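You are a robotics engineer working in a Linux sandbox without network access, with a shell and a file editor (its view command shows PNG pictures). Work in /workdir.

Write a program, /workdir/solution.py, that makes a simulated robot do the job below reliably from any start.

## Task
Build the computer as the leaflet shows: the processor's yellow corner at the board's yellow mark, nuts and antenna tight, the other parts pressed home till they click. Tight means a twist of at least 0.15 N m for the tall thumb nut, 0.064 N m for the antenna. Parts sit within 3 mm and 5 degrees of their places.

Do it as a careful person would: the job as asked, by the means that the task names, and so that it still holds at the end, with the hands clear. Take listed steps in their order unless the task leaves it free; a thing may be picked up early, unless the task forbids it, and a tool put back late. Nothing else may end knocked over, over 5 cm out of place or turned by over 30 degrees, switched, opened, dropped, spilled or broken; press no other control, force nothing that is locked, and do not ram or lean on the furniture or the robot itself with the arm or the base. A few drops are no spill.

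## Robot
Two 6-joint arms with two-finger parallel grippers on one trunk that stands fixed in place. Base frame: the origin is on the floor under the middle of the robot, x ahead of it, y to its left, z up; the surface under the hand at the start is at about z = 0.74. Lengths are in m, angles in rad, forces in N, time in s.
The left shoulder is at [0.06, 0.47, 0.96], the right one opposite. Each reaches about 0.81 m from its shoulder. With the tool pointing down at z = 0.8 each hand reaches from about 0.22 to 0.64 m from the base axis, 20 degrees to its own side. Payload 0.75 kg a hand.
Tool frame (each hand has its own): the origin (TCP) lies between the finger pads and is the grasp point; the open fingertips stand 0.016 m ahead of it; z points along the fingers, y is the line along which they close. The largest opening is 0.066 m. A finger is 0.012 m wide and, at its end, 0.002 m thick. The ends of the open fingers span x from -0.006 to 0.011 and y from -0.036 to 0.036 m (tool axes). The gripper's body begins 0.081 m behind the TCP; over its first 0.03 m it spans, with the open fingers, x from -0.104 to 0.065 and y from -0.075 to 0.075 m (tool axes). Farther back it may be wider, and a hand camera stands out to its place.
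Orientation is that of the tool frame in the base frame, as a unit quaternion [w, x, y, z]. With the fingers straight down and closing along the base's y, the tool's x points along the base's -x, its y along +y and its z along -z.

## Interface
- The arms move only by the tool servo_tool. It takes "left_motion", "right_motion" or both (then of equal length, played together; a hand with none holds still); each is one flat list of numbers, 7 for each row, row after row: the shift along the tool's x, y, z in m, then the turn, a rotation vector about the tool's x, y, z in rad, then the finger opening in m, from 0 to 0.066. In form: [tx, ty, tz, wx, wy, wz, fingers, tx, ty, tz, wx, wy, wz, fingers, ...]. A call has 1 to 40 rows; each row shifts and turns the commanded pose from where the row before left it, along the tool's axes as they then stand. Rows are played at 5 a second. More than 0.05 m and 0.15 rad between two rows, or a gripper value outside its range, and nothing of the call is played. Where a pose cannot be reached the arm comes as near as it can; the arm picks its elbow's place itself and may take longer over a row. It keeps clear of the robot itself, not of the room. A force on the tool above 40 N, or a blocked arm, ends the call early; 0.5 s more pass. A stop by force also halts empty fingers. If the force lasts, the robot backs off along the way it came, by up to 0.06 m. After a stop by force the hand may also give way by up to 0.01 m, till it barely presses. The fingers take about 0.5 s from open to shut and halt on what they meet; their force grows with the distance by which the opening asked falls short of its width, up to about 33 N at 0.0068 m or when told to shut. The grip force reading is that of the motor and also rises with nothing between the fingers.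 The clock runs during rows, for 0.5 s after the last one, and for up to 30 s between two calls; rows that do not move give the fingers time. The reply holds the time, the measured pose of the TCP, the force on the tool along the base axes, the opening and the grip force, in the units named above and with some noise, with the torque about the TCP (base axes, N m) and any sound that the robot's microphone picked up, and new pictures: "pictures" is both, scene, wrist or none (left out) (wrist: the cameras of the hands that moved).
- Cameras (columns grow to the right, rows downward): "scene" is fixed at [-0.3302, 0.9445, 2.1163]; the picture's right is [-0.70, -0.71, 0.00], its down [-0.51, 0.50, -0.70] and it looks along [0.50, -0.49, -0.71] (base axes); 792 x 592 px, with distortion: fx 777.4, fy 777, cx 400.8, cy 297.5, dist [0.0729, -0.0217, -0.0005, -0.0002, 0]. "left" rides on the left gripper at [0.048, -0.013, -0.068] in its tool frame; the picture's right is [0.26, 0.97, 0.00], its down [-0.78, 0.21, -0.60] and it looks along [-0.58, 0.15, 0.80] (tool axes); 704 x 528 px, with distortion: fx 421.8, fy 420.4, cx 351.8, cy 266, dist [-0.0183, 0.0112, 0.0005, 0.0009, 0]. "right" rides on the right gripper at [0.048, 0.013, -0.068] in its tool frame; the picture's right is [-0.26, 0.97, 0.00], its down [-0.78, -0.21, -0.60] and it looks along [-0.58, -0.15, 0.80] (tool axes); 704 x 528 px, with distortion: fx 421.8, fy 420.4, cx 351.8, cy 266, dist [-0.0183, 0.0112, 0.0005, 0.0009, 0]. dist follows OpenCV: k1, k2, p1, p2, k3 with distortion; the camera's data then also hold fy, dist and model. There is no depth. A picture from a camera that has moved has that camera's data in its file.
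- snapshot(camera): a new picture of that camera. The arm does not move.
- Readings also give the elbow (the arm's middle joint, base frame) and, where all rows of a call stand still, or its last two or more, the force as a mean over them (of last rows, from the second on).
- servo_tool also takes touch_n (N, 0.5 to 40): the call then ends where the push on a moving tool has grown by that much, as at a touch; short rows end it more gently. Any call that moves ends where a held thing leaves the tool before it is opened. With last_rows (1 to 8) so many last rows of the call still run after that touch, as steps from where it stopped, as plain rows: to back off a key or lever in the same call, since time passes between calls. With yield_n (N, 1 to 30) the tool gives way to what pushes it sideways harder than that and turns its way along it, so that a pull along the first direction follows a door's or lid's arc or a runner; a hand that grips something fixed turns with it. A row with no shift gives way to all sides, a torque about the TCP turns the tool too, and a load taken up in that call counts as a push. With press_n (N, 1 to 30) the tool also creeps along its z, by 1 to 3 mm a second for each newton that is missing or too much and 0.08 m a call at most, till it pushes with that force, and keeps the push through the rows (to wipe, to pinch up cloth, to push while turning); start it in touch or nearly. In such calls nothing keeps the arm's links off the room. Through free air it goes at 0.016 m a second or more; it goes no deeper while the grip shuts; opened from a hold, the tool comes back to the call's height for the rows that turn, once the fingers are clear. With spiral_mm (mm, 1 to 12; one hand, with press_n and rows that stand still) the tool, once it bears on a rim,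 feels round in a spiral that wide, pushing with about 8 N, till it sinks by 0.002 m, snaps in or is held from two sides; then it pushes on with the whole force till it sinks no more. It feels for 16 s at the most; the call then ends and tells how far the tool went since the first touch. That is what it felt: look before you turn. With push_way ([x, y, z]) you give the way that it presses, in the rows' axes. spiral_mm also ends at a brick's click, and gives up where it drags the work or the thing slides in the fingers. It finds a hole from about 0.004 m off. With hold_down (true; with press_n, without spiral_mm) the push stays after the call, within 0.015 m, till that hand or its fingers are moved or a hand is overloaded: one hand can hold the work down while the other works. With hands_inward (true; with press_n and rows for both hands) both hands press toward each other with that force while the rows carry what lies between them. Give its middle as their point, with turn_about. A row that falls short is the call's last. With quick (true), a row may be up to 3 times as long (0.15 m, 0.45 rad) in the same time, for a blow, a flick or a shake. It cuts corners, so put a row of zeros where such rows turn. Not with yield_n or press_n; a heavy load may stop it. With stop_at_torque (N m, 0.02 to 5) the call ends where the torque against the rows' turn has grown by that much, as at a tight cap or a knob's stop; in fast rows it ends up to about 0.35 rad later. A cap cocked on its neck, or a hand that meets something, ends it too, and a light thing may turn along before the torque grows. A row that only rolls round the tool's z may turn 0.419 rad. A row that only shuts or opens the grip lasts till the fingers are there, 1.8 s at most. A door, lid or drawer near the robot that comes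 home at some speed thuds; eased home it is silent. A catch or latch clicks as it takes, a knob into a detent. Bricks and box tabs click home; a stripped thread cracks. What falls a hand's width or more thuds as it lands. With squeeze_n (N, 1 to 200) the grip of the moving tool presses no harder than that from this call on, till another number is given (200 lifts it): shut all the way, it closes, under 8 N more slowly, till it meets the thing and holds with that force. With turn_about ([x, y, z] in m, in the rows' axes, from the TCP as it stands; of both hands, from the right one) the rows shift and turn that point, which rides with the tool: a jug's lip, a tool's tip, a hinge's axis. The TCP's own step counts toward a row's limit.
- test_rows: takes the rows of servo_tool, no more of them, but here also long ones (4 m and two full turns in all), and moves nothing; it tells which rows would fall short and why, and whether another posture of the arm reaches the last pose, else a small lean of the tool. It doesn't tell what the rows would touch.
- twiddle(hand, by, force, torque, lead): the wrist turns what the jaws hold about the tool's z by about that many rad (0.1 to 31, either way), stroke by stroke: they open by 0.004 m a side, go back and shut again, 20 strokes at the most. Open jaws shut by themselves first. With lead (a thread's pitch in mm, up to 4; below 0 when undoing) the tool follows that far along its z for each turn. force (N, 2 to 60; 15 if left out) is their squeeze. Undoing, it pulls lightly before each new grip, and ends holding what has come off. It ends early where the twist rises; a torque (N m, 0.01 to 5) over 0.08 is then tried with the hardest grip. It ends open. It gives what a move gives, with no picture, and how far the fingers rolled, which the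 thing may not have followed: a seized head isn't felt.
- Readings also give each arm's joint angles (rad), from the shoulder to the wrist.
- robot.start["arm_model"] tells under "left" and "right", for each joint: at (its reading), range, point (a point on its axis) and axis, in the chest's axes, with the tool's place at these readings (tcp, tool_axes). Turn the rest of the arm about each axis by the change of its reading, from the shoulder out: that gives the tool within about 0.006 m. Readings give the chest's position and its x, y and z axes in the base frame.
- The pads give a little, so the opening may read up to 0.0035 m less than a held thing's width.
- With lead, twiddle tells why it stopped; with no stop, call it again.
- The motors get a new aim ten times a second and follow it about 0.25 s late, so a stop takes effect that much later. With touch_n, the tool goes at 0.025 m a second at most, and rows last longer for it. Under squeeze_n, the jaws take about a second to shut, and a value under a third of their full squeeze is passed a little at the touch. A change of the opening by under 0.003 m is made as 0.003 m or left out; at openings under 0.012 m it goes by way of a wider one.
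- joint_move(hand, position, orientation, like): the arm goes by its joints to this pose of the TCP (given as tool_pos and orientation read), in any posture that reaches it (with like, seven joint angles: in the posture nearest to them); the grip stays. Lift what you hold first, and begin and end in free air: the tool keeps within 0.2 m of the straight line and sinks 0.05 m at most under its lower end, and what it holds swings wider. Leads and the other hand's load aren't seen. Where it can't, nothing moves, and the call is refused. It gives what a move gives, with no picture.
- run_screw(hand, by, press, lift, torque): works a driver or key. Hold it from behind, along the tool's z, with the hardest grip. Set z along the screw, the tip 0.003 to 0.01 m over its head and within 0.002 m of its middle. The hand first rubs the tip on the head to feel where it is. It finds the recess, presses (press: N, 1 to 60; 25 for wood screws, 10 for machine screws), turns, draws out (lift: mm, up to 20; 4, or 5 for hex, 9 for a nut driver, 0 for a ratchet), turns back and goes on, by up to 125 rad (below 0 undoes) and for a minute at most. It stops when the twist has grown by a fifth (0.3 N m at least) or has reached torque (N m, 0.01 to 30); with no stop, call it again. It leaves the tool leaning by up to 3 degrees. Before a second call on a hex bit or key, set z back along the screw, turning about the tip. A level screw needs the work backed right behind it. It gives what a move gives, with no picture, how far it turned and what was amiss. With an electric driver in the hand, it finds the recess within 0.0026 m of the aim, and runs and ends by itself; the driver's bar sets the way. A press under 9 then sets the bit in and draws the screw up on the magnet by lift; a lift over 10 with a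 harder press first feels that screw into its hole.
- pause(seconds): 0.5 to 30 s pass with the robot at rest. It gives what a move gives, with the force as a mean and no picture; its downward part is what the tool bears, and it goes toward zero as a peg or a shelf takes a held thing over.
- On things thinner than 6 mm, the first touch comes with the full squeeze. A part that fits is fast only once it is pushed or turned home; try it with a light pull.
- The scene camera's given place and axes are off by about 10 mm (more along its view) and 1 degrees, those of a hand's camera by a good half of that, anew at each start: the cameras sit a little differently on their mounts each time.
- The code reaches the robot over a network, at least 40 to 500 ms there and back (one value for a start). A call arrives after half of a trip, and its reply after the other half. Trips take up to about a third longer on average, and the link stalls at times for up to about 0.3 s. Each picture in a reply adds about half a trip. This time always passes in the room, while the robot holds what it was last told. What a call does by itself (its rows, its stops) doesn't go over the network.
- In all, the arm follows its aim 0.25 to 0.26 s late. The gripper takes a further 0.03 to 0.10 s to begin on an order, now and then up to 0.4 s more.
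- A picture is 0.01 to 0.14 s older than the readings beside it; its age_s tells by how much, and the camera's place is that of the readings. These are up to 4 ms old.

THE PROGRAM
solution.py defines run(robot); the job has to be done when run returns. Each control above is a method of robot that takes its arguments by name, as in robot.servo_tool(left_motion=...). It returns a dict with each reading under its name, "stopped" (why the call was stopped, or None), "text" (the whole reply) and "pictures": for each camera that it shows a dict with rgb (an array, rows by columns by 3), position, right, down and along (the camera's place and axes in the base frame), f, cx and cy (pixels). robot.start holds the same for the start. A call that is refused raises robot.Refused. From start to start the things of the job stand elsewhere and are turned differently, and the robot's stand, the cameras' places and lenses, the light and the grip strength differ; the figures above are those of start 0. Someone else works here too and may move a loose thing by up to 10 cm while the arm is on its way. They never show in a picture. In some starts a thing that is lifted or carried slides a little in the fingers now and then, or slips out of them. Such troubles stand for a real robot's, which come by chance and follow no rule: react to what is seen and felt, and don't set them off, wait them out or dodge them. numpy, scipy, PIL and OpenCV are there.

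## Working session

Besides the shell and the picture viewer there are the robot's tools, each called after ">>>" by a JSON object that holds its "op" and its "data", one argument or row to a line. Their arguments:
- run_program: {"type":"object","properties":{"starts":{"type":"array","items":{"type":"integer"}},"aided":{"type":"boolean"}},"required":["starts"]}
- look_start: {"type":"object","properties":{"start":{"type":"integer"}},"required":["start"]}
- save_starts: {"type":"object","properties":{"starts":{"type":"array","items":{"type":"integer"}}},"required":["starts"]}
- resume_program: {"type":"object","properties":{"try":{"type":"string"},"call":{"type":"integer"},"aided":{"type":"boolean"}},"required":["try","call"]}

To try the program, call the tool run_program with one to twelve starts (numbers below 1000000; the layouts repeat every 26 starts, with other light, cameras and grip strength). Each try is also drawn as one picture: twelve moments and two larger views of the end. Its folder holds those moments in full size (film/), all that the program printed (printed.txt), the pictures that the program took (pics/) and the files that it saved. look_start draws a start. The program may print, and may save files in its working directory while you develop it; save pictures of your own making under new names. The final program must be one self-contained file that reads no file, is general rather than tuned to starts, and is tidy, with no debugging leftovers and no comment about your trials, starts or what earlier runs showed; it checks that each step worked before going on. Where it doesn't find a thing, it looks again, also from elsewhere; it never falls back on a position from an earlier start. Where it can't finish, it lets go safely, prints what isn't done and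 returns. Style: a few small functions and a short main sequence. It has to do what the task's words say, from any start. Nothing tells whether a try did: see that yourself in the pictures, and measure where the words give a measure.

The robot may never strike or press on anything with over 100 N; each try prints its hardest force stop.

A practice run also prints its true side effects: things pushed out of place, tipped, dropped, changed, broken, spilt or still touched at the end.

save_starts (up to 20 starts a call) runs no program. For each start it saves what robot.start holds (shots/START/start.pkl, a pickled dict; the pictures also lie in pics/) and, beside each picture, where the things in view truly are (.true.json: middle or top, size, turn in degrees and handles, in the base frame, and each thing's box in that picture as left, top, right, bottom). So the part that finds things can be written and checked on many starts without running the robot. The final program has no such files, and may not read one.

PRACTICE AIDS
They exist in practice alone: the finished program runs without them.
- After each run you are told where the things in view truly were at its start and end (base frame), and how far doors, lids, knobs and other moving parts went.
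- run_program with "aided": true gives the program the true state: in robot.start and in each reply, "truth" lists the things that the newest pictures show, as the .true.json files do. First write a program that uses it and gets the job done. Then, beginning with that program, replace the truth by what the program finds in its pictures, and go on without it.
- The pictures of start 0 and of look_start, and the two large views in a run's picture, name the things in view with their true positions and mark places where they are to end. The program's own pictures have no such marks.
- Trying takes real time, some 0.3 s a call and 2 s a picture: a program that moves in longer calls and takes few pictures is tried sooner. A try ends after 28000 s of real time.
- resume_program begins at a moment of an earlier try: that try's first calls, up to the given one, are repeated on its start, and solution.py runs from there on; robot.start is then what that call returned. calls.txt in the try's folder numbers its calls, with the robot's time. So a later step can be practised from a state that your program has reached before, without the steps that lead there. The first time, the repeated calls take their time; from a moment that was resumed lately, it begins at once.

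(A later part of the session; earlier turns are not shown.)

```bash
cd /workdir && cat src/k_fitting.py src/l_main.py
```

```text
# ---------------------------------------------------------------- putting parts in

PITCH, FRICTION = 1 * MM, 0.06


def over(part, height):
    """The tool's pose with the part that far over its seat."""
    return up(part.world.board.pose() @ part.seat, height) @ inv(part.local)


def offset(part):
    return inv(part.world.board.pose() @ part.seat) @ part.pose()


def inspect(part):
    """Looks at a part and the board with both hands' cameras; gives the part's height over its seat."""
    desk, shares, boards = part.world, [0.0], []
    before = offset(part)
    for arm in (desk.other(part.arm), part.arm):
        if norm((arm.camera.pose() - part.pose())[:3, 3]) < 0.35:
            view = desk.view(arm)
            boards.append(desk.fit(view, desk.board))
            shares.append(desk.fit(view, part, part.doubts()[:1 if max(shares) > 0.6 else 2]))
    DEBUG_SEEN(part, part.seat, before, boards + shares[1:])
    if not any(boards):
        raise Lost(desk.board)
    if not any(shares):
        raise Failed("I have lost sight of the " + part.name)
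    return offset(part)[2, 3]


def inside(part):
    """Tells whether a part that was set down has gone below the rim of its seat."""
    height, aside = inspect(part), norm(offset(part)[:2, 3])
    if part.depth > 4 * MM:
        return height < part.depth - 1.5 * MM
    return height < part.depth - 1.2 * MM or part.clicks and aside < 0.8 * MM or part.world.clicked


def enter(part, attempt):
    """Lines the held part up with its seat and lowers it in; where it lands on the rim, feels for the way in."""
    arm, foot = part.arm, part.local[:3, 3]
    arm.glide(over(part, part.depth + 0.004), 0.006)
    for height in (2.5 * MM, 1.5 * MM):
        inspect(part)
        arm.steer(over(part, part.depth + height), foot, 0.35 * MM, 0.8 * MM)
    arm.bear(over(part, max(0, part.depth - 5 * MM)), 3, foot)
    if inside(part):
        return True
    if norm(offset(part)[:2, 3]) > 2 * MM or part is part.world.chip or not attempt and not part.clicks:
        return False
    arm.play(rest=10, press_n=9, spiral_mm=2 + attempt / 3, push_way=[float(v) for v in -arm.pose()[2, :3]])
    return inside(part)


def press(part):
    """Pushes a part down its seat, and harder and harder till it clicks; tells whether it is home."""
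    arm, foot = part.arm, part.local[:3, 3]
    for _ in range(6):
        if offset(part)[2, 3] > 7 * MM:
            arm.bear(over(part, offset(part)[2, 3] - 5 * MM), 4, foot)
            inspect(part)
    for force in (5, 11, 17, 22, 27, 32) if part.clicks else [5]:
        if not part.world.clicked:
            arm.bear(over(part, 0), force, foot)
            st("press %d" % force, arm)
    return part.world.clicked if part.clicks else inspect(part) < 1.5 * MM


def regrip(part):
    """Opens, winds the wrist back and grips a screwed part again, round its axis."""
    arm, top = part.arm, part.pose() @ shift(z=part.height + TIP[2]) @ pointing(0)

    def centre(within):
        arm.steer(top @ turn(Z, yaw_of(inv(top) @ arm.pose())) @ shift(-MM), TIP * Z, within, 1.6 * within)

    arm.bear(arm.pose())
    arm.fingers(part.width + 0.01)
    centre(2.5 * MM)
    arm.roll(-2.7, rest=1)
    centre(0.6 * MM)
    arm.fingers(0)


def tighten(part):
    """Turns on in small steps; tells whether the wrist felt more than the twist that is needed."""
    arm, felt = part.arm, [0.0, 0.0]
    while len(felt) < 12 and sorted(felt)[-2] < 1.2 * part.twist + FRICTION and arm.gap > part.width - 3 * MM:
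        reply = arm.roll(arm.q[5] + arm.lag[5] + 0.45 * part.twist, rest=3, touching=True)
        felt.append(-links(arm.shoulder, arm.q)[0][:3, 2] @ reply[arm.name + "_torque"])
    DEBUG_SAY("twists", np.round(felt, 2), arm.gap)
    return sorted(felt)[-2] > part.twist + FRICTION


def screw(part):
    """Runs a part down its thread, stroke by stroke and slowly toward the end, until the wrist feels the twist that it needs."""
    arm, height, stalled, limit = part.arm, offset(part)[2, 3], False, max(0.7 * part.twist, 0.07)
    park(arm.world.other(arm))
    for _ in range(20):
        part.put(arm.world.board, up(part.seat, height), spread(0.5, 0.5))
        regrip(part)
        start, reply = arm.q[5], arm.roll(2.7, 0.145 if stalled or height < 2 * MM else 0.4, stop_at_torque=limit, rest=1)
        height = max(0.0, height - (arm.q[5] - start) / (2 * np.pi) * PITCH)
        DEBUG_SAY("stroke", arm.q[5] - start, height, arm.gap, true_of(arm.world, part)[:1])
        tight = reply["stopped"] and stalled and arm.q[5] - start < 2 and (limit > part.twist or tighten(part))
        if arm.gap < part.width - 4 * MM:
            raise Failed("the fingers have slipped off the " + part.name)
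        if tight:
            return part.put(arm.world.board, part.seat, spread(0.5, 0.5))
        stalled = bool(reply["stopped"])
    raise Failed("the " + part.name + " does not get tight")


def let_go(part, onto):
    arm = part.arm
    arm.bear(arm.pose())
    hang(part, onto, spread(0.7, 1))
    arm.fingers(min(OPEN, part.width + 0.012))
    arm.glide(up(arm.pose(), part.shape.high[2] - part.height + 0.02))


def mount(part):
    """Carries the held part to its seat and, with the other hand's camera watching, puts it in."""
    arm, desk = part.arm, part.world
    travel(arm, over(part, part.depth + 0.025))
    watch(desk.other(arm), part, up(desk.board.pose() @ part.seat, part.depth), 3 * part.mounts)
    part.mounts += 1
    inspect(part)
    desk.clicked = False
    if not any(enter(part, attempt) and (part.twist or press(part)) for attempt in range(5)):
        raise Failed("the " + part.name + " does not go in")


def release(part):
    """Lets go of a part in its seat; one that neither clicked nor was screwed on has to be seen lying flat."""
    part.done = part.clicks or bool(part.twist)
    let_go(part, part.world.board)
    if inspect(part) > 2.6 * MM and not part.done:
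        raise Failed("the " + part.name + " does not lie flat")
    part.done = True


# ---------------------------------------------------------------- the job

def fetch(part):
    """Takes a part up; one that is already on its thread is only reached for."""
    park(part.world.other(part.arm))
    bring_near(part)
    found = plan(part)
    if not found:
        raise Failed("I cannot reach the " + part.name)
    grip, part.seat = found
    DEBUG_SAY("plan", show(grip @ turn(Y, np.pi)), yaw_of(part.seat) / DEG, *[part.arm.angles(T @ grip).round(2) for T in (part.pose(), part.world.board.pose() @ part.seat)])
    if part.twist and part.parent is part.world.board:
        return reach_for(part, grip, part.width + 0.018)
    part.origin = part.pose()
    pick(part, grip)
    DEBUG_KEEP(part.world, "picked", part)


def install(part):
    if not part.done:
        if part.parent is not part.arm:
            fetch(part)
        if part.parent is part.arm:
            mount(part)
        if part.twist:
            screw(part)
        release(part)
    DEBUG_KEEP(part.world, "placed", part)


def withdraw(arm):
    """Stops pushing, opens an empty hand and lifts the hand a little."""
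    arm.bear(arm.pose())
    if len(arm.family()) == 1 and arm.gap > EMPTY:
        arm.fingers(min(OPEN, arm.gap + 0.014))
    arm.play(arm.rows_to([raised(arm, arm.q, min(arm.pose()[2, 3] + 0.05, 1.0))], 0.008))


def persist(desk, step, *arguments):
    """Does a step; after a mishap, gets the hands clear, looks again and starts the step anew."""
    mishap = None
    for _ in range(6):
        try:
            for arm in desk.arms if mishap else ():
                withdraw(arm)
            if isinstance(mishap, Lost):
                find_again(mishap.thing)
            return step(*arguments)
        except Failed as error:
            DEBUG_TELL("mishap", error)
            DEBUG_KEEP(desk, "mishap")
            mishap = error
    raise mishap


def hands_off(desk):
    """Sets a part that is still held down where it came from, and takes the hands out of the way."""
    for arm in desk.arms:
        withdraw(arm)
    for part in desk.held():
        place = part.origin @ inv(part.local)
        travel(part.arm, up(place, 0.04))
        part.arm.steer(up(place, 0.02), part.local[:3, 3])
        part.arm.bear(place, 2, part.local[:3, 3])
        let_go(part, desk.top)
    for arm in desk.arms:
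        park(arm)


def build(desk):
    for part in desk.parts:
        DEBUG_SAY("=====", part.name)
        persist(desk, install, part)


def run(robot):
    desk = Desk(robot)
    try:
        for arm in desk.arms:
            persist(desk, calibrate, arm)
        persist(desk, survey, desk)
        DEBUG_KEEP(desk, "surveyed")
        persist(desk, draw_board, desk)
        DEBUG_KEEP(desk, "drawn")
        build(desk)
    except (Failed, Hopeless) as error:
        tell("Stopped:", error)
    try:
        persist(desk, hands_off, desk)
    except (Failed, Hopeless) as error:
        tell("The hands are not clear:", error)
    left = [part.name for part in desk.parts if not part.done]
    tell("Not done: " + ", ".join(left) if left else "The computer is built.")
```

```bash
cd /workdir && cat src/a_geometry.py src/b_solids.py src/c_parts.py
```

```text
"""Builds the toy computer of the leaflet with two soft arms and their hand cameras.

Every part, the board and the fingers are known as 3D shapes. Fitting their edges to the hand
camera's pictures tells where a part stands, how it sits in the fingers and where its seat is.
"""
import copy
import itertools

import cv2
import numpy as np
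from scipy.spatial.transform import Rotation

MM, DEG = 1e-3, np.pi / 180
TABLE_Z = 0.74
X, Y, Z = np.eye(3)
norm = np.linalg.norm


# ---------------------------------------------------------------- poses

def rot(vector):
    return cv2.Rodrigues(np.asarray(vector, float))[0]


def rotvec(R):
    return Rotation.from_matrix(R[:3, :3]).as_rotvec()


def pose(R=np.eye(3), p=(0, 0, 0)):
    T = np.eye(4)
    T[:3, :3], T[:3, 3] = R, p
    return T


def shift(x=0.0, y=0.0, z=0.0):
    return pose(p=(x, y, z))


def turn(axis, angle):
    return pose(rot(axis * angle))


def inv(T):
    return pose(T[:3, :3].T, -T[:3, :3].T @ T[:3, 3])


def apply(T, points):
    return np.asarray(points) @ T[:3, :3].T + T[:3, 3]


def twist_of(T):
    return np.r_[T[:3, 3], rotvec(T)]


def moved(T, twist):
    """T shifted and turned along its own axes."""
    return T @ pose(rot(twist[3:]), twist[:3])


def adjoint(T):
    """Maps a small twist in T's own axes to the same motion in the axes that T is given in."""
    R, p = T[:3, :3], T[:3, 3]
    return np.block([[R, np.cross(p, R.T).T], [np.zeros((3, 3)), R]])


def yaw_of(T):
    return np.arctan2(T[1, 0] - T[0, 1], T[0, 0] + T[1, 1])


def on_table(x, y, yaw, z=0.0):
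    return shift(x, y, TABLE_Z + z) @ turn(Z, yaw)


def wrap(angle, period=2 * np.pi):
    return (angle + period / 2) % period - period / 2


def spread(mm, degrees):
    """Standard deviations of a twist, one column for each of its six ways."""
    return np.diag(np.r_[np.ones(3) * mm * MM, np.ones(3) * degrees * DEG])


# ---------------------------------------------------------------- shapes

class Solid:
    """A convex piece between two rings of corners (mm), with a colour."""

    def __init__(self, lower, upper, colour, sharp=True):
        lower, upper = np.array(lower, float) * MM, np.array(upper, float) * MM
        n = len(lower)
        ring, after = np.arange(n), (np.arange(n) + 1) % n
        self.corners, self.colour, self.sharp = np.r_[lower, upper], np.array(colour, float), sharp
        sides = np.cross(upper[after] - lower, upper - lower[after])
        caps = [np.cross(c - c[0], c[after] - c[0]).sum(0) for c in (lower, upper)]
        normals = np.r_[sides, caps]
        middles = np.r_[(lower + upper + lower[after] + upper[after]) / 4, [lower.mean(0), upper.mean(0)]]
        normals *= np.sign(np.sum(normals * (middles - self.corners.mean(0)), 1))[:, None]
        self.normals = normals / norm(normals, axis=1)[:, None]
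        self.offsets = np.sum(self.normals * middles, 1)
        self.edges = self.corners[np.r_[np.c_[ring, after], np.c_[ring, after] + n, np.c_[after, after + n]]]
        self.edge_faces = np.r_[np.c_[ring, ring * 0 + n], np.c_[ring, ring * 0 + n + 1], np.c_[ring, after]]

    def placed(self, T):
        twin = copy.copy(self)
        twin.corners, twin.edges, twin.normals = apply(T, self.corners), apply(T, self.edges), self.normals @ T[:3, :3].T
        twin.offsets = self.offsets + twin.normals @ T[:3, 3]
        return twin


def prism(outline, z, colour, taper=1.0, sharp=True):
    outline = np.array(outline, float)
    top = outline.mean(0) + (outline - outline.mean(0)) * taper
    return Solid([(*p, z[0]) for p in outline], [(*p, z[1]) for p in top], colour, sharp)


def box(x, y, z, colour, sharp=True):
    """Each extent is a pair (from, to), or a half size about zero."""
    x, y = [(-e, e) if np.isscalar(e) else e for e in (x, y)]
    return prism([(x[0], y[0]), (x[1], y[0]), (x[1], y[1]), (x[0], y[1])], z, colour, sharp=sharp)


def post(x, y, radius, z, colour, taper=1.0, sides=20, sharp=True):
    a = np.arange(sides) * 2 * np.pi / sides
    return prism(np.c_[x + radius * np.cos(a), y + radius * np.sin(a)], z, colour, taper, sharp)


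def frame(x, y, inner, outer, z, colour, floor=None):
    """Four walls round a pocket, whose bottom may have a colour of its own."""
    (a, b), (c, d) = inner, outer
    pieces = [((-c, -a), (-d, d)), ((a, c), (-d, d)), ((-a, a), (-d, -b)), ((-a, a), (b, d))]
    walls = [box(np.add(u, x), np.add(v, y), z, colour) for u, v in pieces]
    return walls + ([box((x - a, x + a), (y - b, y + b), (z[0], z[1] - 2.5), floor, False)] if floor else [])


def pierced(x, radius, half, z, colour, sides=16):
    """A plate with a round hole in its middle."""
    a = np.arange(sides + 1) * 2 * np.pi / sides
    rays = np.c_[np.cos(a), np.sin(a)]
    inner, outer = rays * radius + (x, 0), rays / np.abs(rays).max(1)[:, None] * half + (x, 0)
    return [prism([inner[k], outer[k], outer[k + 1], inner[k + 1]], z, colour) for k in range(sides)]


class Shape:
    """Solids that move together."""

    def __init__(self, solids):
        self.solids = solids
        self.first_face = first = np.cumsum([0] + [len(s.normals) for s in solids])[:-1]
        self.corners = np.concatenate([s.corners for s in solids])
        self.first_corner = np.cumsum([0] + [len(s.corners) for s in solids])[:-1]
        self.normals = np.concatenate([s.normals for s in solids])
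        self.offsets = np.concatenate([s.offsets for s in solids])
        self.edges = np.concatenate([s.edges for s in solids])
        self.edge_faces = np.concatenate([s.edge_faces + k for s, k in zip(solids, first)])
        self.sharp = np.concatenate([[s.sharp] * len(s.edges) for s in solids])
        a, b = self.normals[self.edge_faces.T]
        self.smooth = np.sum(a * b, 1) > 0.8
        self.low, self.high = self.corners.min(0), self.corners.max(0)


    def distance(self, points):
        """How far points lie outside the shape, at least."""
        beyond = points @ self.normals.T - self.offsets
        return np.maximum.reduceat(beyond, self.first_face, 1).min(1)


# ---------------------------------------------------------------- the kit (mm; x away from the robot, y left)

TABLE, GREEN, GOLD, CREAM = (160, 192, 218), (50, 112, 76), (182, 155, 65), (235, 238, 225)
RED, WHITE, GREY, BLUE = (160, 58, 52), (215, 222, 222), (175, 190, 197), (53, 102, 175)
YELLOW, TRAY, CAGE, STEEL = (215, 190, 68), (78, 82, 88), (140, 150, 160), (195, 198, 200)
BLACK, BRASS, COPPER, ORANGE = (50, 53, 58), (115, 95, 35), (120, 72, 45), (185, 108, 55)
TEAL, PURPLE, SHROUD, DARK = (50, 145, 157), (112, 70, 175), (75, 82, 93), (22, 24, 26)
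ALLOY = (160, 163, 163)
DECK, PCB, STUD = 10.5, 20.0, 46.0


def tint(colour, factor):
    return tuple(np.multiply(colour, factor))


def slot(x, y, inner, outer, colour):
    return frame(x, y, inner, outer, (PCB, PCB + 6.8), colour, tint(colour, 0.5))


def board():
    solids = [box((-169.4, 79.2), (-181.4, 117.2), (3, DECK), TRAY), box((-162.6, 72.4), (-118.3, 109.6), (PCB - 0.3, PCB), GREEN),
              *frame(0, 0, (21, 21), (25, 25), (PCB, 25.5), CREAM), box(21, 21, (PCB, 22.6), tint(CREAM, 0.85)),
              box(18, 18, (22.6, 22.7), GOLD), prism([(-18.7, 35.2), (-35.2, 35.2), (-35.2, 18.7)], (PCB, PCB + 0.1), YELLOW),
              *slot(-90, 20, (2.6, 45.1), (4.55, 48.4), GREY), *slot(-150, 35, (2.6, 17.6), (4.55, 20.9), BLUE),
              *frame(-122, -96.1, (31.5, 11.7), (35, 13.9), (PCB, 22.5), BLACK),
              *frame(-80.1, -155, (2.8, 6.5), (7.9, 12), (DECK, 22.5), STEEL, DARK),
              post(-140.1, -155, 5.85, (DECK, 20.6), BRASS, sides=6), post(-140.1, -155, 2.85, (20.6, 27.8), BRASS)]
    for s in (-1, 1):
        solids += slot(-2.1, 58 * s, (66, 2.55), (69.3, 4.55), WHITE) + slot(-2.1, 81 * s, (66, 2.55), (69.3, 4.55), RED)
        solids += [post(STUD * s, 0, 4.95, (PCB, 28), tint(GREEN, 0.8)), post(STUD * s, 0, 4.95, (28, 28.1), STEEL),
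                   post(STUD * s, 0, 3, (28.1, 42), STEEL)]
        solids += frame(19.9, -151.4 + 15.5 * s, (35.6, 4.6), (41.9, 12), (DECK, 32.7), CAGE, DARK)
    return solids + [box((-22, 61.8), (-155, -147.8), (DECK, 32.7), CAGE)]


def processor():
    return [box(18, 18, (0, 1.5), GOLD, False), box(20, 20, (1.5, 2.75), GREEN), box(16.6, 16.6, (2.75, 5.4), GREEN, False),
            box(16.6, 16.6, (5.4, 5.5), ALLOY), prism([(-14.9, 14.9), (-4.6, 14.9), (-14.9, 4.6)], (6, 6.05), YELLOW)]


def pedestal():
    return [box(25, 25, (0, 3.8), TRAY), box(12, 12, (3.8, 16), tint(TRAY, 0.7), False)]


def cooler():
    solids = [box(28, 28, (0, 5.2), COPPER), box(26, 26, (5.2, 5.7), tint(COPPER, 0.5), False)]
    solids += [box(28, (y - 0.75, y + 0.75), (5.2, 28), ALLOY, abs(y) > 22) for y in np.linspace(-27.25, 27.25, 15)]
    for s in (-1, 1):
        solids += pierced(STUD * s, 3.9, (10, 11), (0, 3), ALLOY) + [box((28 * s, 36 * s), 11, (0, 3), ALLOY)]
    return solids


def nut():
    return [post(0, 0, 5.95, (0, 29.3), BLACK), post(0, 0, 10.45, (29.3, 39.1), BLACK), post(0, 0, 10.45, (39.1, 40), BLACK, 0.91),
            post(0, 0, 3.2, (40, 40.05), DARK)]


def fan():
    return [box(28, 28, (0, 15.5), BLACK), post(0, 0, 23, (15.5, 16), ORANGE, sharp=False)]


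def memory(colour):
    labels = [box((5 * s, 55 * s), 3.6, (20.3, 27.2), BLACK) for s in (-1, 1)]
    return [box(64.5, 0.8, (0, 6), GOLD), box(66.2, 3.45, (6, 36), colour)] + labels


def drive():
    return [box(35, 4, (0, 100), TEAL)]


def flash():
    plug = 12.5
    return [box(2.25, 6, (0, plug), STEEL), box(4.2, 9.2, (plug, 52), YELLOW)]


def antenna():
    collar, knee, rod = 12.3, 53, 6.7
    return [post(0, 0, 7.3, (0, collar), BRASS), post(0, 0, rod, (collar, knee), BLACK),
            post(0, 0, rod, (knee, 93), BLACK, 0.6)]


def heat_sink():
    base, fin = 6, 1.05
    fins = [box(31, (y - fin, y + fin), (base, 16), PURPLE) for y in np.linspace(fin - 11, 11 - fin, 5)]
    return fins + [box(31, 11, (0, base), PURPLE), box(30, 10, (base, 14), tint(PURPLE, 0.4), False)]


def graphics_card():
    fans = [post(0, 0, 29, (0, 0.05), DARK, sides=28).placed(shift(-0.0258, 0.038 * s, 0.0395) @ turn(Y, -np.pi / 2)) for s in (-1, 1)]
    return fans + [box(0.8, 44, (0, 7), GOLD), box(0.9, 80, (7, 75), tint(GREEN, 0.5)), box((-25.8, -1), 78.8, (9.3, 71.3), SHROUD)]


def sound_card():
    return [box(0.8, 17, (0, 7), GOLD), box(1.1, 50, (7, 55.7), BLUE), box(3.7, 34.5, (15, 47.3), BLUE)]


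def rack(x, y, height):
    return [box(x, y, (0, height), TRAY)]


def memory_rack():
    return rack(75, 75, 20)


def drive_rack():
    return rack(43, 50, 22)


def holder():
    return rack(18, 55, 15)


def card_rack():
    return rack(55, 90, 26)


def hand(gap):
    """Fingers, rail, cameras and wrist in the tool frame."""
    def strut(tip, knee, y, z):
        rings = ((tip, (0, 1.8), 17.6), (knee, y, z))
        return [[(x[0], y[0], z), (x[0], y[1], z), (x[1], y[1], z), (x[1], y[0], z)] for x, y, z in rings]

    pieces = [(*strut((8.5, 2), (19.55, 9.95), (4.9, 27), -39), True), (*strut((-1.3, 3), (-25, -9.3), (6.4, 23.5), -48), True)]
    for knuckle in ([(19, -36.5), (25, -45), (27.5, -51), (27, -57), (21, -60), (10, -42)],
                    [(-22, -40), (-30, -51), (-30, -57), (-21, -60), (-8, -46)], [(-21, -58), (21, -58), (21, -82), (-21, -82)]):
        pieces.append(([(x, 5, z) for x, z in knuckle], [(x, 25, z) for x, z in knuckle], False))
    fingers = [Solid(*(np.array([a, b]) + (0, gap / MM / 2, 0)) * (1, s, 1), DARK, sharp) for a, b, sharp in pieces for s in (-1, 1)]
    body = [((-30, 24), 75, (-115, -81)), ((-104, -30), 25, (-160, -96)), ((-35, 35), 35, (-215, -115)), ((24, 62), 25, (-100, -86))]
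    return fingers + [box(*extents, DARK, False) for extents in body]
```

```bash
cd /workdir && cat src/d_vision.py src/e_belief.py; cat dev/debug.py dev/make.py dev/xa.py dev/xb.py
```

```text
# ---------------------------------------------------------------- seeing

CHROMA = 2.0 * np.eye(3) - 1.0 / 3


class View:
    """One picture without its distortion. T is the camera's pose in the base frame."""

    def __init__(self, picture, T, gain=1.0, camera=None):
        self.T, self.camera = T, camera
        self.f, self.c = np.array([picture["f"], picture["fy"]]), np.array([picture["cx"], picture["cy"]])
        K = np.array([[self.f[0], 0, self.c[0]], [0, self.f[1], self.c[1]], [0, 0, 1]])
        self.size = np.array(picture["rgb"].shape[1::-1])
        maps = cv2.initUndistortRectifyMap(K, np.array(picture["dist"], float), None, K, tuple(self.size), cv2.CV_32F)
        rgb = cv2.remap(np.float32(picture["rgb"]), *maps, cv2.INTER_CUBIC, borderMode=cv2.BORDER_REPLICATE)
        self.rgb = np.float32(rgb * gain)
        self.blurs = {}

    def blurred(self, sigma):
        if sigma not in self.blurs:
            self.blurs[sigma] = cv2.GaussianBlur(self.rgb, (0, 0), sigma) @ np.float32(CHROMA)
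        return self.blurs[sigma]

    def sample(self, pixels, sigma):
        flat = np.float32(pixels.reshape(len(pixels), -1, 2))
        colours = cv2.remap(self.blurred(sigma), flat, None, cv2.INTER_LINEAR, borderMode=cv2.BORDER_REPLICATE)
        return colours.reshape(*pixels.shape[:-1], 3)

    def pixels(self, points):
        """Where points given in the camera's axes appear."""
        return points[..., :2] / np.maximum(points[..., 2:], 1e-3) * self.f + self.c

    def rays(self, pixels):
        return np.c_[(pixels - self.c) / self.f, np.ones(len(pixels))]

    def ground(self, pixels, height):
        """Where pixels lie on a level plane that far above the table."""
        rays = self.rays(pixels) @ self.T[:3, :3].T
        return self.T[:3, 3] + rays * ((TABLE_Z + height - self.T[2, 3]) / np.minimum(rays[:, 2], -1e-3))[:, None]

    def inside(self, pixels, margin=4):
        return np.all((pixels > margin) & (pixels < self.size - 1 - margin), -1)


def render(view, scene, pixels):
    """Nearness (1 / depth), colour and owner of what `scene`, pairs of shape and pose, shows at pixels."""
    rays = view.rays(pixels)
    near, owner = np.zeros(len(rays)), np.full(len(rays), -1)
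    colour = np.tile(np.array(TABLE, float), (len(rays), 1))
    u, v = np.ascontiguousarray(pixels.T)
    for index, (shape, T) in enumerate(scene):
        C = inv(view.T) @ T
        eye, corners = inv(C)[:3, 3], apply(C, shape.corners)
        seen = view.pixels(corners)
        low, high = np.minimum.reduceat(seen, shape.first_corner), np.maximum.reduceat(seen, shape.first_corner)
        shown = np.maximum.reduceat(corners[:, 2], shape.first_corner) > 0
        shown &= np.all((high > pixels.min(0)) & (low < pixels.max(0)), 1)
        for k in np.flatnonzero(shown):
            solid = shape.solids[k]
            mine = np.flatnonzero((u > low[k, 0]) & (u < high[k, 0]) & (v > low[k, 1]) & (v < high[k, 1]))
            room = solid.offsets - solid.normals @ eye
            front = room < 0
            if not len(mine) or not front.any():
                continue
            w = (solid.normals @ C[:3, :3].T / room[:, None]) @ rays[mine].T
            enter = w[front].min(0)
            hit = enter > np.maximum(w[~front].max(0), near[mine])
            up = (solid.normals[front] @ T[2, :3])[w[front][:, hit].argmin(0)]
            near[mine[hit]], owner[mine[hit]] = enter[hit], index
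            colour[mine[hit]] = solid.colour * (0.68 + 0.32 * np.maximum(up, -0.5))[:, None]
    return near, colour, owner


class Edges:
    """Points on the visible edges of the first body of a scene, with the step in colour expected across them."""

    def __init__(self, view, scene, spacing=4.0, most=900, margin=4):
        shape, T = scene[0]
        C = inv(view.T) @ T
        facing = (shape.offsets < shape.normals @ inv(C)[:3, 3])[shape.edge_faces].sum(1)
        ends = apply(C, shape.edges)
        ids = np.flatnonzero(shape.sharp & (facing > 0) & ~(shape.smooth & (facing == 2)))
        depth = np.maximum(ends[ids, :, 2].mean(1), 0.04)
        length = norm(ends[ids, 1] - ends[ids, 0], axis=1) / depth * view.f[0]
        count = np.clip(np.round(length / spacing), length > 1.5, 150).astype(int)
        along = (np.arange(count.sum()) - np.repeat(np.cumsum(count) - count, count) + 0.5) / np.repeat(count, count)
        ids = np.repeat(ids, count)
        way = ends[ids, 1] - ends[ids, 0]
        points = ends[ids, 0] + way * along[:, None]
        pixels = view.pixels(points)
        tangent = view.pixels(points + way * 1e-3) - pixels
        across = tangent[:, ::-1] * (-1, 1) / (norm(tangent, axis=1)[:, None] + 1e-12)
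        keep = np.flatnonzero((points[:, 2] > 0.015) & view.inside(pixels, margin))
        step = np.zeros((len(points), 3))
        if len(keep):
            p, a = pixels[keep], across[keep]
            near, colour, owner = render(view, scene, np.r_[p, p + 1.2 * a, p - 1.2 * a])
            near, colour, owner = near.reshape(3, -1), colour.reshape(3, -1, 3), owner.reshape(3, -1)
            step[keep] = (colour[1] - colour[2]) @ CHROMA
            clear = (near[0] * (points[keep, 2] - 0.2 * MM) < 1) & np.any(owner[1:] == 0, 0)
            keep = keep[clear & (norm(step[keep], axis=1) > 0.15 * colour[1:].mean((0, 2)) + 12)]
        if len(keep) > most:
            keep = keep[np.linspace(0, len(keep) - 1, most).astype(int)]
        self.points, self.across, self.step = apply(inv(C), points[keep]), across[keep], step[keep]
        self.ids, self.along, self.count = ids[keep], along[keep], len(keep)

    def response(self, change):
        """How well changes in colour (edge points first, colour last) agree with the expected steps."""
        size = norm(self.step, axis=1)
        along = np.einsum("n...c,nc->n...", change, np.float32(self.step / size[:, None]))
        agreement = along / (np.sqrt(np.einsum("...c,...c", change, change)) + 4)
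        return (along.T / size).T * np.abs(agreement)

    def flow(self, view, C):
        """Pixels of the points with the body at C in the camera's axes, and their change per twist."""
        points = apply(C, self.points)
        n = self.across * view.f / points[:, 2:]
        pull = np.c_[n, -np.sum(n * points[:, :2], 1) / points[:, 2]] @ C[:3, :3]
        return view.pixels(points), np.c_[pull, np.cross(self.points, pull)]

    def match(self, view, pixels, reach):
        """Distance across each edge to the best step in the picture, and how good that step is."""
        offsets = np.arange(-reach - 1.5, reach + 1.6, 0.5)
        line = view.sample(pixels[:, None] + self.across[:, None] * offsets[:, None], 0.7)
        offsets, score = offsets[2:-2], self.response(line[:, 4:] - line[:, :-4])
        left, middle, right = score[:, :-2], score[:, 1:-1], score[:, 2:]
        peaks = np.clip(middle / 0.22, 0, 1) * (middle >= left) * (middle > right)
        best = np.argmax((peaks + 0.3 * middle * (peaks > 0)) * np.exp(-0.5 * (offsets[1:-1] / reach) ** 2), 1)
        left, middle, right, peaks = [a[np.arange(self.count), best] for a in (left, middle, right, peaks)]
        fine = 0.25 * (left - right) / np.minimum(left - 2 * middle + right, -1e-6)
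        return offsets[1:-1][best] + np.clip(fine, -0.25, 0.25), peaks * view.inside(pixels)


def search(view, scene, freedom):
    """The pose, within the spread `freedom` about its present one, at which the first body's edges fit best."""
    T, rng = scene[0][1], np.random.default_rng(0)
    edges = Edges(view, scene, 5.0, 220, -30)
    if edges.count < 10:
        return T
    C = inv(view.T) @ T
    sways, ways = np.linalg.svd(edges.flow(view, C)[1] @ freedom / np.sqrt(edges.count), full_matrices=False)[1:]
    if norm(sways) < 1.2:
        return T
    freedom, pool, scale, width = freedom @ ways.T, np.zeros((1, 6)), np.ones(6), np.clip(norm(sways) / 3, 1.0, 12)
    tries = 12000 if sways[2] > 12 else 1200
    while True:
        pool = np.r_[pool, pool[rng.integers(len(pool), size=tries)] + rng.normal(size=(tries, 6)) * scale * (sways > 0.5)]
        twists = pool @ freedom.T
        turned = C[:3, :3] @ Rotation.from_rotvec(twists[:, 3:]).as_matrix()
        points = (edges.points @ turned.reshape(-1, 3).T).reshape(edges.count, -1, 3) + apply(C, twists[:, :3])
        pixels, across = view.pixels(points), edges.across[:, None] * max(width, 1.2)
        sigma = max(0.7, round(width * 0.6))
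        change = view.sample(pixels + across, sigma) - view.sample(pixels - across, sigma)
        score = np.clip(edges.response(change) / 0.4, -0.3, 1).mean(0) - 0.003 * np.sum(pool ** 2, 1)
        pool = pool[np.argsort(-score)[:20]]
        if width < 0.9:
            return moved(T, freedom @ pool[0])
        scale = np.minimum(0.6, 1.2 * width / (sways + 1e-6))
        width, tries = width * 0.65, np.clip(tries // 2, 400, 2000)


def refine(view, scene, freedom, prior):
    """Fits the first body of the scene, which may leave `prior` by the twist freedom @ u with u ~ N(0, 1).

    Gives the share of its edge points that fit, their number, u and the covariance of u.
    """
    u = np.linalg.solve(freedom, twist_of(inv(prior) @ scene[0][1]))
    for step, reach in enumerate((4, 2.5, 1.5, 1.5)):
        edges = Edges(view, scene) if step % 2 == 0 else edges
        if not edges.count:
            return 0.0, 0, u, np.eye(6)
        pixels, flow = edges.flow(view, inv(view.T) @ scene[0][1])
        (distance, good), J, du = edges.match(view, pixels, reach), flow @ freedom, 0 * u
        for _ in range(6):
            weight = 0.5 * good / (1 + ((distance - J @ du) / (0.45 * reach)) ** 2) ** 2
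            normal = J.T @ (J * weight[:, None]) + np.eye(6)
            du = np.linalg.solve(normal, J.T @ (weight * distance) - u)
        u = u + du
        scene[0] = (scene[0][0], moved(prior, freedom @ u))
    return np.mean(good * (np.abs(distance) < 1.2)), edges.count, u, np.linalg.inv(normal)


def hues(rgb):
    """Colours in units in which about 1 is a clear difference, whatever the shade."""
    total = rgb.sum(-1) + 60
    return np.stack([np.log(total) / 0.4, (rgb[..., 0] - rgb[..., 1]) / total / 0.05, (rgb[..., 1] - rgb[..., 2]) / total / 0.05], -1)


def likeness(seen, expected):
    size = 1 + 0.2 * norm(expected[..., 1:], axis=-1)
    return np.exp(-0.5 * np.sum((seen - expected) ** 2, -1) / size ** 2)


def stencil(view, shape, T):
    """Points (in its own axes) that show a shape and the table round it, their hues and their weights."""
    corners = view.pixels(apply(inv(view.T) @ T, shape.corners))
    low, high = corners.min(0), corners.max(0)
    grid = np.stack(np.meshgrid(*np.linspace(low - 0.2 * (high - low), high + 0.2 * (high - low), 22).T), -1).reshape(-1, 2)
    near, colour, owner = render(view, [(shape, T)], grid)
    on = owner == 0
    points = np.where(on[:, None], apply(view.T, view.rays(grid) / np.maximum(near, 1e-3)[:, None]), view.ground(grid, 0))
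    round_it = cv2.dilate(np.uint8(on).reshape(22, 22), np.ones((5, 5))).ravel() > on
    kind = np.unique(np.round(hues(colour) / 2), axis=0, return_inverse=True)[1].ravel()
    weight = on / np.sqrt(np.bincount(kind)[kind])
    weight = 0.7 * weight / max(weight.sum(), 1e-9) + 0.3 * round_it / max(round_it.sum(), 1)
    keep = np.flatnonzero(weight)[::2]
    return apply(inv(T), points[keep]), hues(colour[keep]), weight[keep] / weight[keep].sum()


def spot(view, shape, yaws, scene, count=3):
    """The likeliest poses of a shape on the table by the colours of a picture, where `scene` hides nothing."""
    step = np.clip(np.min((shape.high - shape.low)[:2]) / 7, 4 * MM, 16 * MM)
    places = np.stack(np.meshgrid(np.arange(0.2, 0.9, step), np.arange(-0.7, 0.7, step), TABLE_Z), -1).reshape(-1, 3)
    pixels = view.pixels(apply(inv(view.T), places + (shape.high + shape.low) * Z / 2))
    places, pixels = places[view.inside(pixels)], pixels[view.inside(pixels)]
    colours = hues(cv2.GaussianBlur(view.rgb, (0, 0), 1.0))
    busy = cv2.dilate(np.uint8(likeness(colours, hues(np.array(TABLE))) < 0.6), np.ones((7, 7)))
    places = places[busy[tuple(np.int32(pixels).T[::-1])] > 0]
    grid = np.stack(np.meshgrid(*[np.arange(0, n, 4.0) for n in view.size]), -1)
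    free = render(view, scene, grid.reshape(-1, 2))[2].reshape(grid.shape[:2]) < 0
    colours[..., 0] += 99 * (cv2.resize(np.uint8(free), tuple(view.size), interpolation=cv2.INTER_NEAREST) == 0)
    cells, found = np.unique(np.round(places / 0.25), axis=0, return_inverse=True)[1].ravel(), []
    for here in (places[cells == k] for k in np.unique(cells)):
        for yaw in yaws:
            points, expected, weight = stencil(view, shape, on_table(*here.mean(0)[:2], yaw))
            pixels = view.pixels(apply(inv(view.T), points @ rot(Z * yaw).T) + (here @ view.T[:3, :3])[:, None])
            seen = cv2.remap(colours, np.float32(pixels), None, cv2.INTER_NEAREST, borderValue=99)
            score = (likeness(seen, np.float32(expected)) + 0.35 * (seen[..., 0] > 90)) @ weight
            found += [(score[k], *here[k, :2], yaw) for k in np.argsort(-score)[:30]]
    best = []
    for score, x, y, yaw in sorted(found, reverse=True):
        if len(best) < count and all(norm((x, y) - T[:2, 3]) > 4 * step or abs(wrap(yaw - yaw_of(T))) > 1 for _, T in best):
            best.append((score, on_table(x, y, yaw)))
    return best


# ---------------------------------------------------------------- what is known, and how well

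def planar(mm, degrees):
    return spread(np.array([mm, mm, 0]), np.array([0, 0, degrees]))


class Body:
    """Something rigid whose pose `local` in the frame of its parent is estimated."""

    def __init__(self, world, name, solids=None):
        self.world, self.name, self.shape = world, name, solids and Shape(solids)
        self.parent = self.local = None
        self.slots = slice(len(world.cov), len(world.cov) + 6)
        world.cov = np.pad(world.cov, (0, 6))
        world.bodies.append(self)

    def put(self, parent, local, doubt):
        self.parent, self.local = parent, local
        self.world.cov[self.slots], self.world.cov[:, self.slots] = 0, 0
        self.loosen(doubt)

    def loosen(self, doubt):
        self.world.cov[self.slots, self.slots] += doubt @ doubt.T

    def doubts(self):
        """By how much it may have moved since it was last seen: as a rule, and at worst."""
        return [spread(0, 0)]

    def correct(self, change):
        self.local = moved(self.local, change)

    def known(self):
        return self.local is not None and (self.parent is None or self.parent.known())

    def pose(self):
        return self.parent.pose() @ self.local if self.parent else self.local

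    def jacobian(self):
        """Its twist, in its own axes, for a change of the whole estimate."""
        J = adjoint(inv(self.local)) @ self.parent.jacobian() if self.parent else np.zeros((6, len(self.world.cov)))
        J[:, self.slots] += np.eye(6)
        return J

    def family(self):
        """The body and what stands in it or is held by it."""
        return [self] + [b for b in self.world.bodies if b.parent is self and b.shape and b.known()]

    def whole(self):
        return Shape(self.shape.solids + [s.placed(b.local) for b in self.family()[1:] for s in b.shape.solids])


class World:
    """A Kalman filter over the poses of all things, the arms' joint errors and the cameras' mounts."""

    def __init__(self):
        self.bodies, self.cov = [], np.zeros((0, 0))

    def scene(self, without=()):
        return [(b.shape, b.pose()) for b in self.bodies if b.shape and b.known() and b not in without]

    def measure(self, view, body, doubt):
        """Searches a picture for a body that may have moved by `doubt`; gives the share of its edges that fit, and the news."""
        view.T, T, cov = view.camera.pose(), body.pose(), self.cov.copy()
        cov[body.slots, body.slots] += doubt @ doubt.T
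        scene = [(body.whole(), T)] + self.scene(body.family())
        J = body.jacobian() - adjoint(inv(T) @ view.T) @ view.camera.jacobian()
        freedom = np.linalg.cholesky(J @ cov @ J.T + spread(0.1, 0.04) ** 2)
        scene[0] = (scene[0][0], search(view, scene, freedom))
        share, count, u, left = refine(view, scene, freedom, T)
        DEBUG(view, scene, body, share, count, u)
        gain = np.linalg.solve(freedom, J @ cov).T
        return share * (count >= 20 and norm(u) < 6), gain @ u, cov - gain @ (np.eye(6) - left) @ gain.T

    def fit(self, view, body, doubts=None, least=0.35):
        """Learns from where a body's edges lie in a picture; gives the share of them that fit, or 0."""
        best = (0.0,)
        for doubt in body.doubts() if doubts is None else doubts:
            if best[0] < 0.65:
                trial = self.measure(view, body, doubt)
                best = trial if trial[0] > 1.15 * best[0] else best
        if best[0] < least:
            return 0.0
        share, change, self.cov = best
        for b in self.bodies:
            if b.local is not None:
                b.correct(change[b.slots])
        return share
import pickle, time, traceback
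np.set_printoptions(precision=3, suppress=True, linewidth=200)
def F(x): return x
import builtins
def print(*a):
    with open('say.txt','a') as f: builtins.print(*a,file=f)
def tell(*a): print(*a);builtins.print(*a)
class DBG: calls=0; log=[]; fits=[]; steer=False; fit=True; t0=time.process_time(); shots=0; clock=0; say=True; truth={}
def DEBUG_SAY(*a):
    if DBG.say: print('   .',*[round(float(x),4) if isinstance(x,(float,np.floating)) else x for x in a])
def DEBUG_STEER(arm,e):
    if DBG.steer: print('   steer',(e[:3]*1e3).round(1),(e[3:]/DEG).round(1),((arm.q-getattr(arm,'q0',arm.q))*1e3).round(),(arm.lag*1e3).round());arm.q0=arm.q
def DEBUG_CALL(desk,name,args,reply):
    DBG.calls+=1;DBG.clock=reply.get('clock');DBG.shots+=len(reply.get('pictures') or {})
    known=('clock','left_','right_','left joints','right joints','chest')
    extra=[l for l in reply['text'].split('\n') if l and not l.startswith(known)]
    DBG.truth.update({(x['name'],tuple(x['centre'])):(DBG.calls,x) for x in things(reply)});extra=[l for l in extra if not l.startswith(('truth','stops so far')) and l!='heard: fake click' and l!=reply['stopped']]
    if extra or reply['stopped']: print('  !',DBG.calls,name,{k:v for k,v in args.items() if 'motion' not in k},reply['stopped'],extra)
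    DBG.log.append(dict(n=DBG.calls,name=name,args=args,r={k:v for k,v in reply.items() if k!='pictures'},q=[a.q for a in desk.arms],lag=[a.lag for a in desk.arms],err=[a.errors for a in desk.arms]))
def DEBUG(view,scene,body,share,count,u):
    if not hasattr(view,'n'): view.n=DBG.calls
    if DBG.fit: print('   .','fit',view.n,view.camera.name,body.name,round(share,2),count,'u',round(norm(u),1),(twist_of(inv(body.pose())@scene[0][1])/np.repeat([MM,DEG],3)).round(1))
    DBG.fits.append(dict(n=view.n,cam=view.camera.name,name=body.name,T=view.T,B=scene[0][1],share=share,count=count))
    if getattr(DBG,'draw',True):
        im=np.clip(view.rgb[...,::-1],0,255).astype(np.uint8).copy();e=Edges(view,scene,5,1500)
        if e.count:
            px,_=e.flow(view,inv(view.T)@scene[0][1]);d,g=e.match(view,px,2.5)
            for p,dd,gg in zip(px,d,g): cv2.circle(im,tuple(int(v) for v in np.round(p*16)),12,(0,255,255) if gg>.4 and abs(dd)<.8 else (255,0,255) if gg>.4 else (0,0,255),-1,cv2.LINE_AA,4)
        cv2.putText(im,f'{view.n} {view.camera.name} {body.name} {share:.2f} {count}',(4,520),0,.6,(0,255,0),2)
        cv2.imwrite(f'f{view.n:04d}_{len(DBG.fits):03d}_{body.name.replace(" ","_")}.jpg',im,[1,88])
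def dump(): pickle.dump(dict(log=DBG.log,fits=DBG.fits),open('log.pkl','wb'));tell('calls',DBG.calls,'pictures',DBG.shots,'clock',DBG.clock,'cpu',round(time.process_time()-DBG.t0))
def keep(desk,tag=''):
    B=desk.bodies;plain=lambda v:v is None or isinstance(v,(int,float,bool,np.ndarray,np.floating))
    skip=('section','depth','height','width','turns','sign','twist','clicks')
    st=dict(start=DBG.start,calls=DBG.calls,cov=desk.cov,gains={B.index(k):v for k,v in desk.gains.items()},
      bodies=[(b.parent and B.index(b.parent),{k:v for k,v in vars(b).items() if plain(v) and k not in skip and k not in('parent','shape')}) for b in B])
    pickle.dump(st,open(f'k{DBG.calls}.pkl','wb'));print('== kept',DBG.calls,tag,'t',DBG.clock)
def restore(robot):
    import base64,zlib,types
    st=pickle.loads(zlib.decompress(base64.b85decode(STATE)));DBG.start=st['start'];DBG.calls=st['calls']+(st['calls']==62)
    desk=Desk(types.SimpleNamespace(start=st['start']));desk.robot=robot;B=desk.bodies;desk.cov=st['cov'];desk.gains={B[k]:v for k,v in st['gains'].items()}
    for b,(p,d) in zip(B,st['bodies']): b.parent=None if p is None else B[p];vars(b).update(d)
    for a in desk.arms: a.shape=Shape(hand(a.gap));desk.lenses[a.camera]=View({**st['start']['pictures'][a.name],'rgb':np.zeros((528,704,3))},np.eye(4))
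    return desk
def begin(robot):
    DBG.start={**{k:v for k,v in robot.start.items() if k!='truth'},'pictures':{c:{k:v for k,v in p.items() if k!='rgb'} for c,p in robot.start['pictures'].items()}}
def show(T): return (twist_of(T)/np.repeat([MM,DEG],3)).round(1)
def st(tag,arm): print(tag,'#',DBG.calls,'p',(arm.pose()[:3,3]*1e3).round(1),'lag',(arm.lag*1e3).round(),'F',arm.force,'gap',round(arm.gap*1e3,1))
def DEBUG_SNAP(r): DBG.calls+=1;return r
def things(r):
    t=r.get('truth') or [];return t['things'] if isinstance(t,dict) else t
def true_of(desk,part):
    c=apply(part.pose(),(part.shape.low+part.shape.high)/2);g=[x for n,x in DBG.truth.values() if part.name.split()[-1] in x['name'] and n>=DBG.calls-1]
    if not g: return '',''
    x=min(g,key=lambda x:norm(c-x['centre']));return 'true z %.0f'%(x['foot_top_z'][0]*1e3-740),((c-x['centre'])*1e3).round(1),x['tilt']
def DEBUG_SEEN(part,seat,before,shares): print('  >',DBG.calls,show(before),show(offset(part)),np.round(shares,2),'F',part.arm.force,*true_of(part.world,part))
def DEBUG_KEEP(desk,tag,part=None):
    if part and tag=='placed' and getattr(part,'told',0): return
    if part and tag=='placed': part.told=1
    keep(desk,tag+' '+(part.name if part else ''))
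def census(desk,truth):
    out=[]
    for p in desk.parts:
        if not p.known(): out.append(p.name[:4]+':?');continue
        c=apply(p.pose(),(p.shape.low+p.shape.high)/2);x=min([x for x in truth if p.name in x['name']] or truth,key=lambda x:norm(c-x['centre']))
        out.append('%.0f/%.0f'%(norm((c-x['centre'])[:2])*1e3,wrap(yaw_of(p.pose())-(x['yaw']+90)*DEG,2*np.pi/(p.turns or 360))/DEG))
    return ' '.join(out)
def DEBUG_TELL(*a): tell(DBG.calls,*a)
"make.py [experiment.py ...] [state.pkl]: writes solution.py from src, the debug hooks and an experiment"
import sys,os,base64,zlib
src=''.join(open('/workdir/src/'+f).read() for f in sorted(os.listdir('/workdir/src')) if f.endswith('.py'))
a=src.index('# ----')
src=src[:a]+open('/workdir/dev/debug.py').read()+src[a:]+'\nSTATE=None\n'
for f in sys.argv[1:]: src+='\nSTATE=%r\n'%base64.b85encode(zlib.compress(open(f,'rb').read())) if f.endswith('.pkl') else '\n'+open(f).read()
src+='''
_run=run
def run(robot):
    try:
        if not STATE: begin(robot)
        _run(robot)
    except Exception: print(traceback.format_exc());tell(traceback.format_exc()[-300:])
    finally: dump()
'''
open('/workdir/solution.py','w').write(src)
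def build(desk):
    for part in desk.parts:
        DEBUG_SAY("=====", part.name)
        try: persist(desk, install, part)
        except (Failed, Hopeless) as e:
            tell('SKIP',part.name,e)
            if part in desk.parts[:2]: raise
            persist(desk,hands_off,desk)
def run(robot):
    desk=restore(robot)
    build(desk)
    for arm in desk.arms: park(arm)
```

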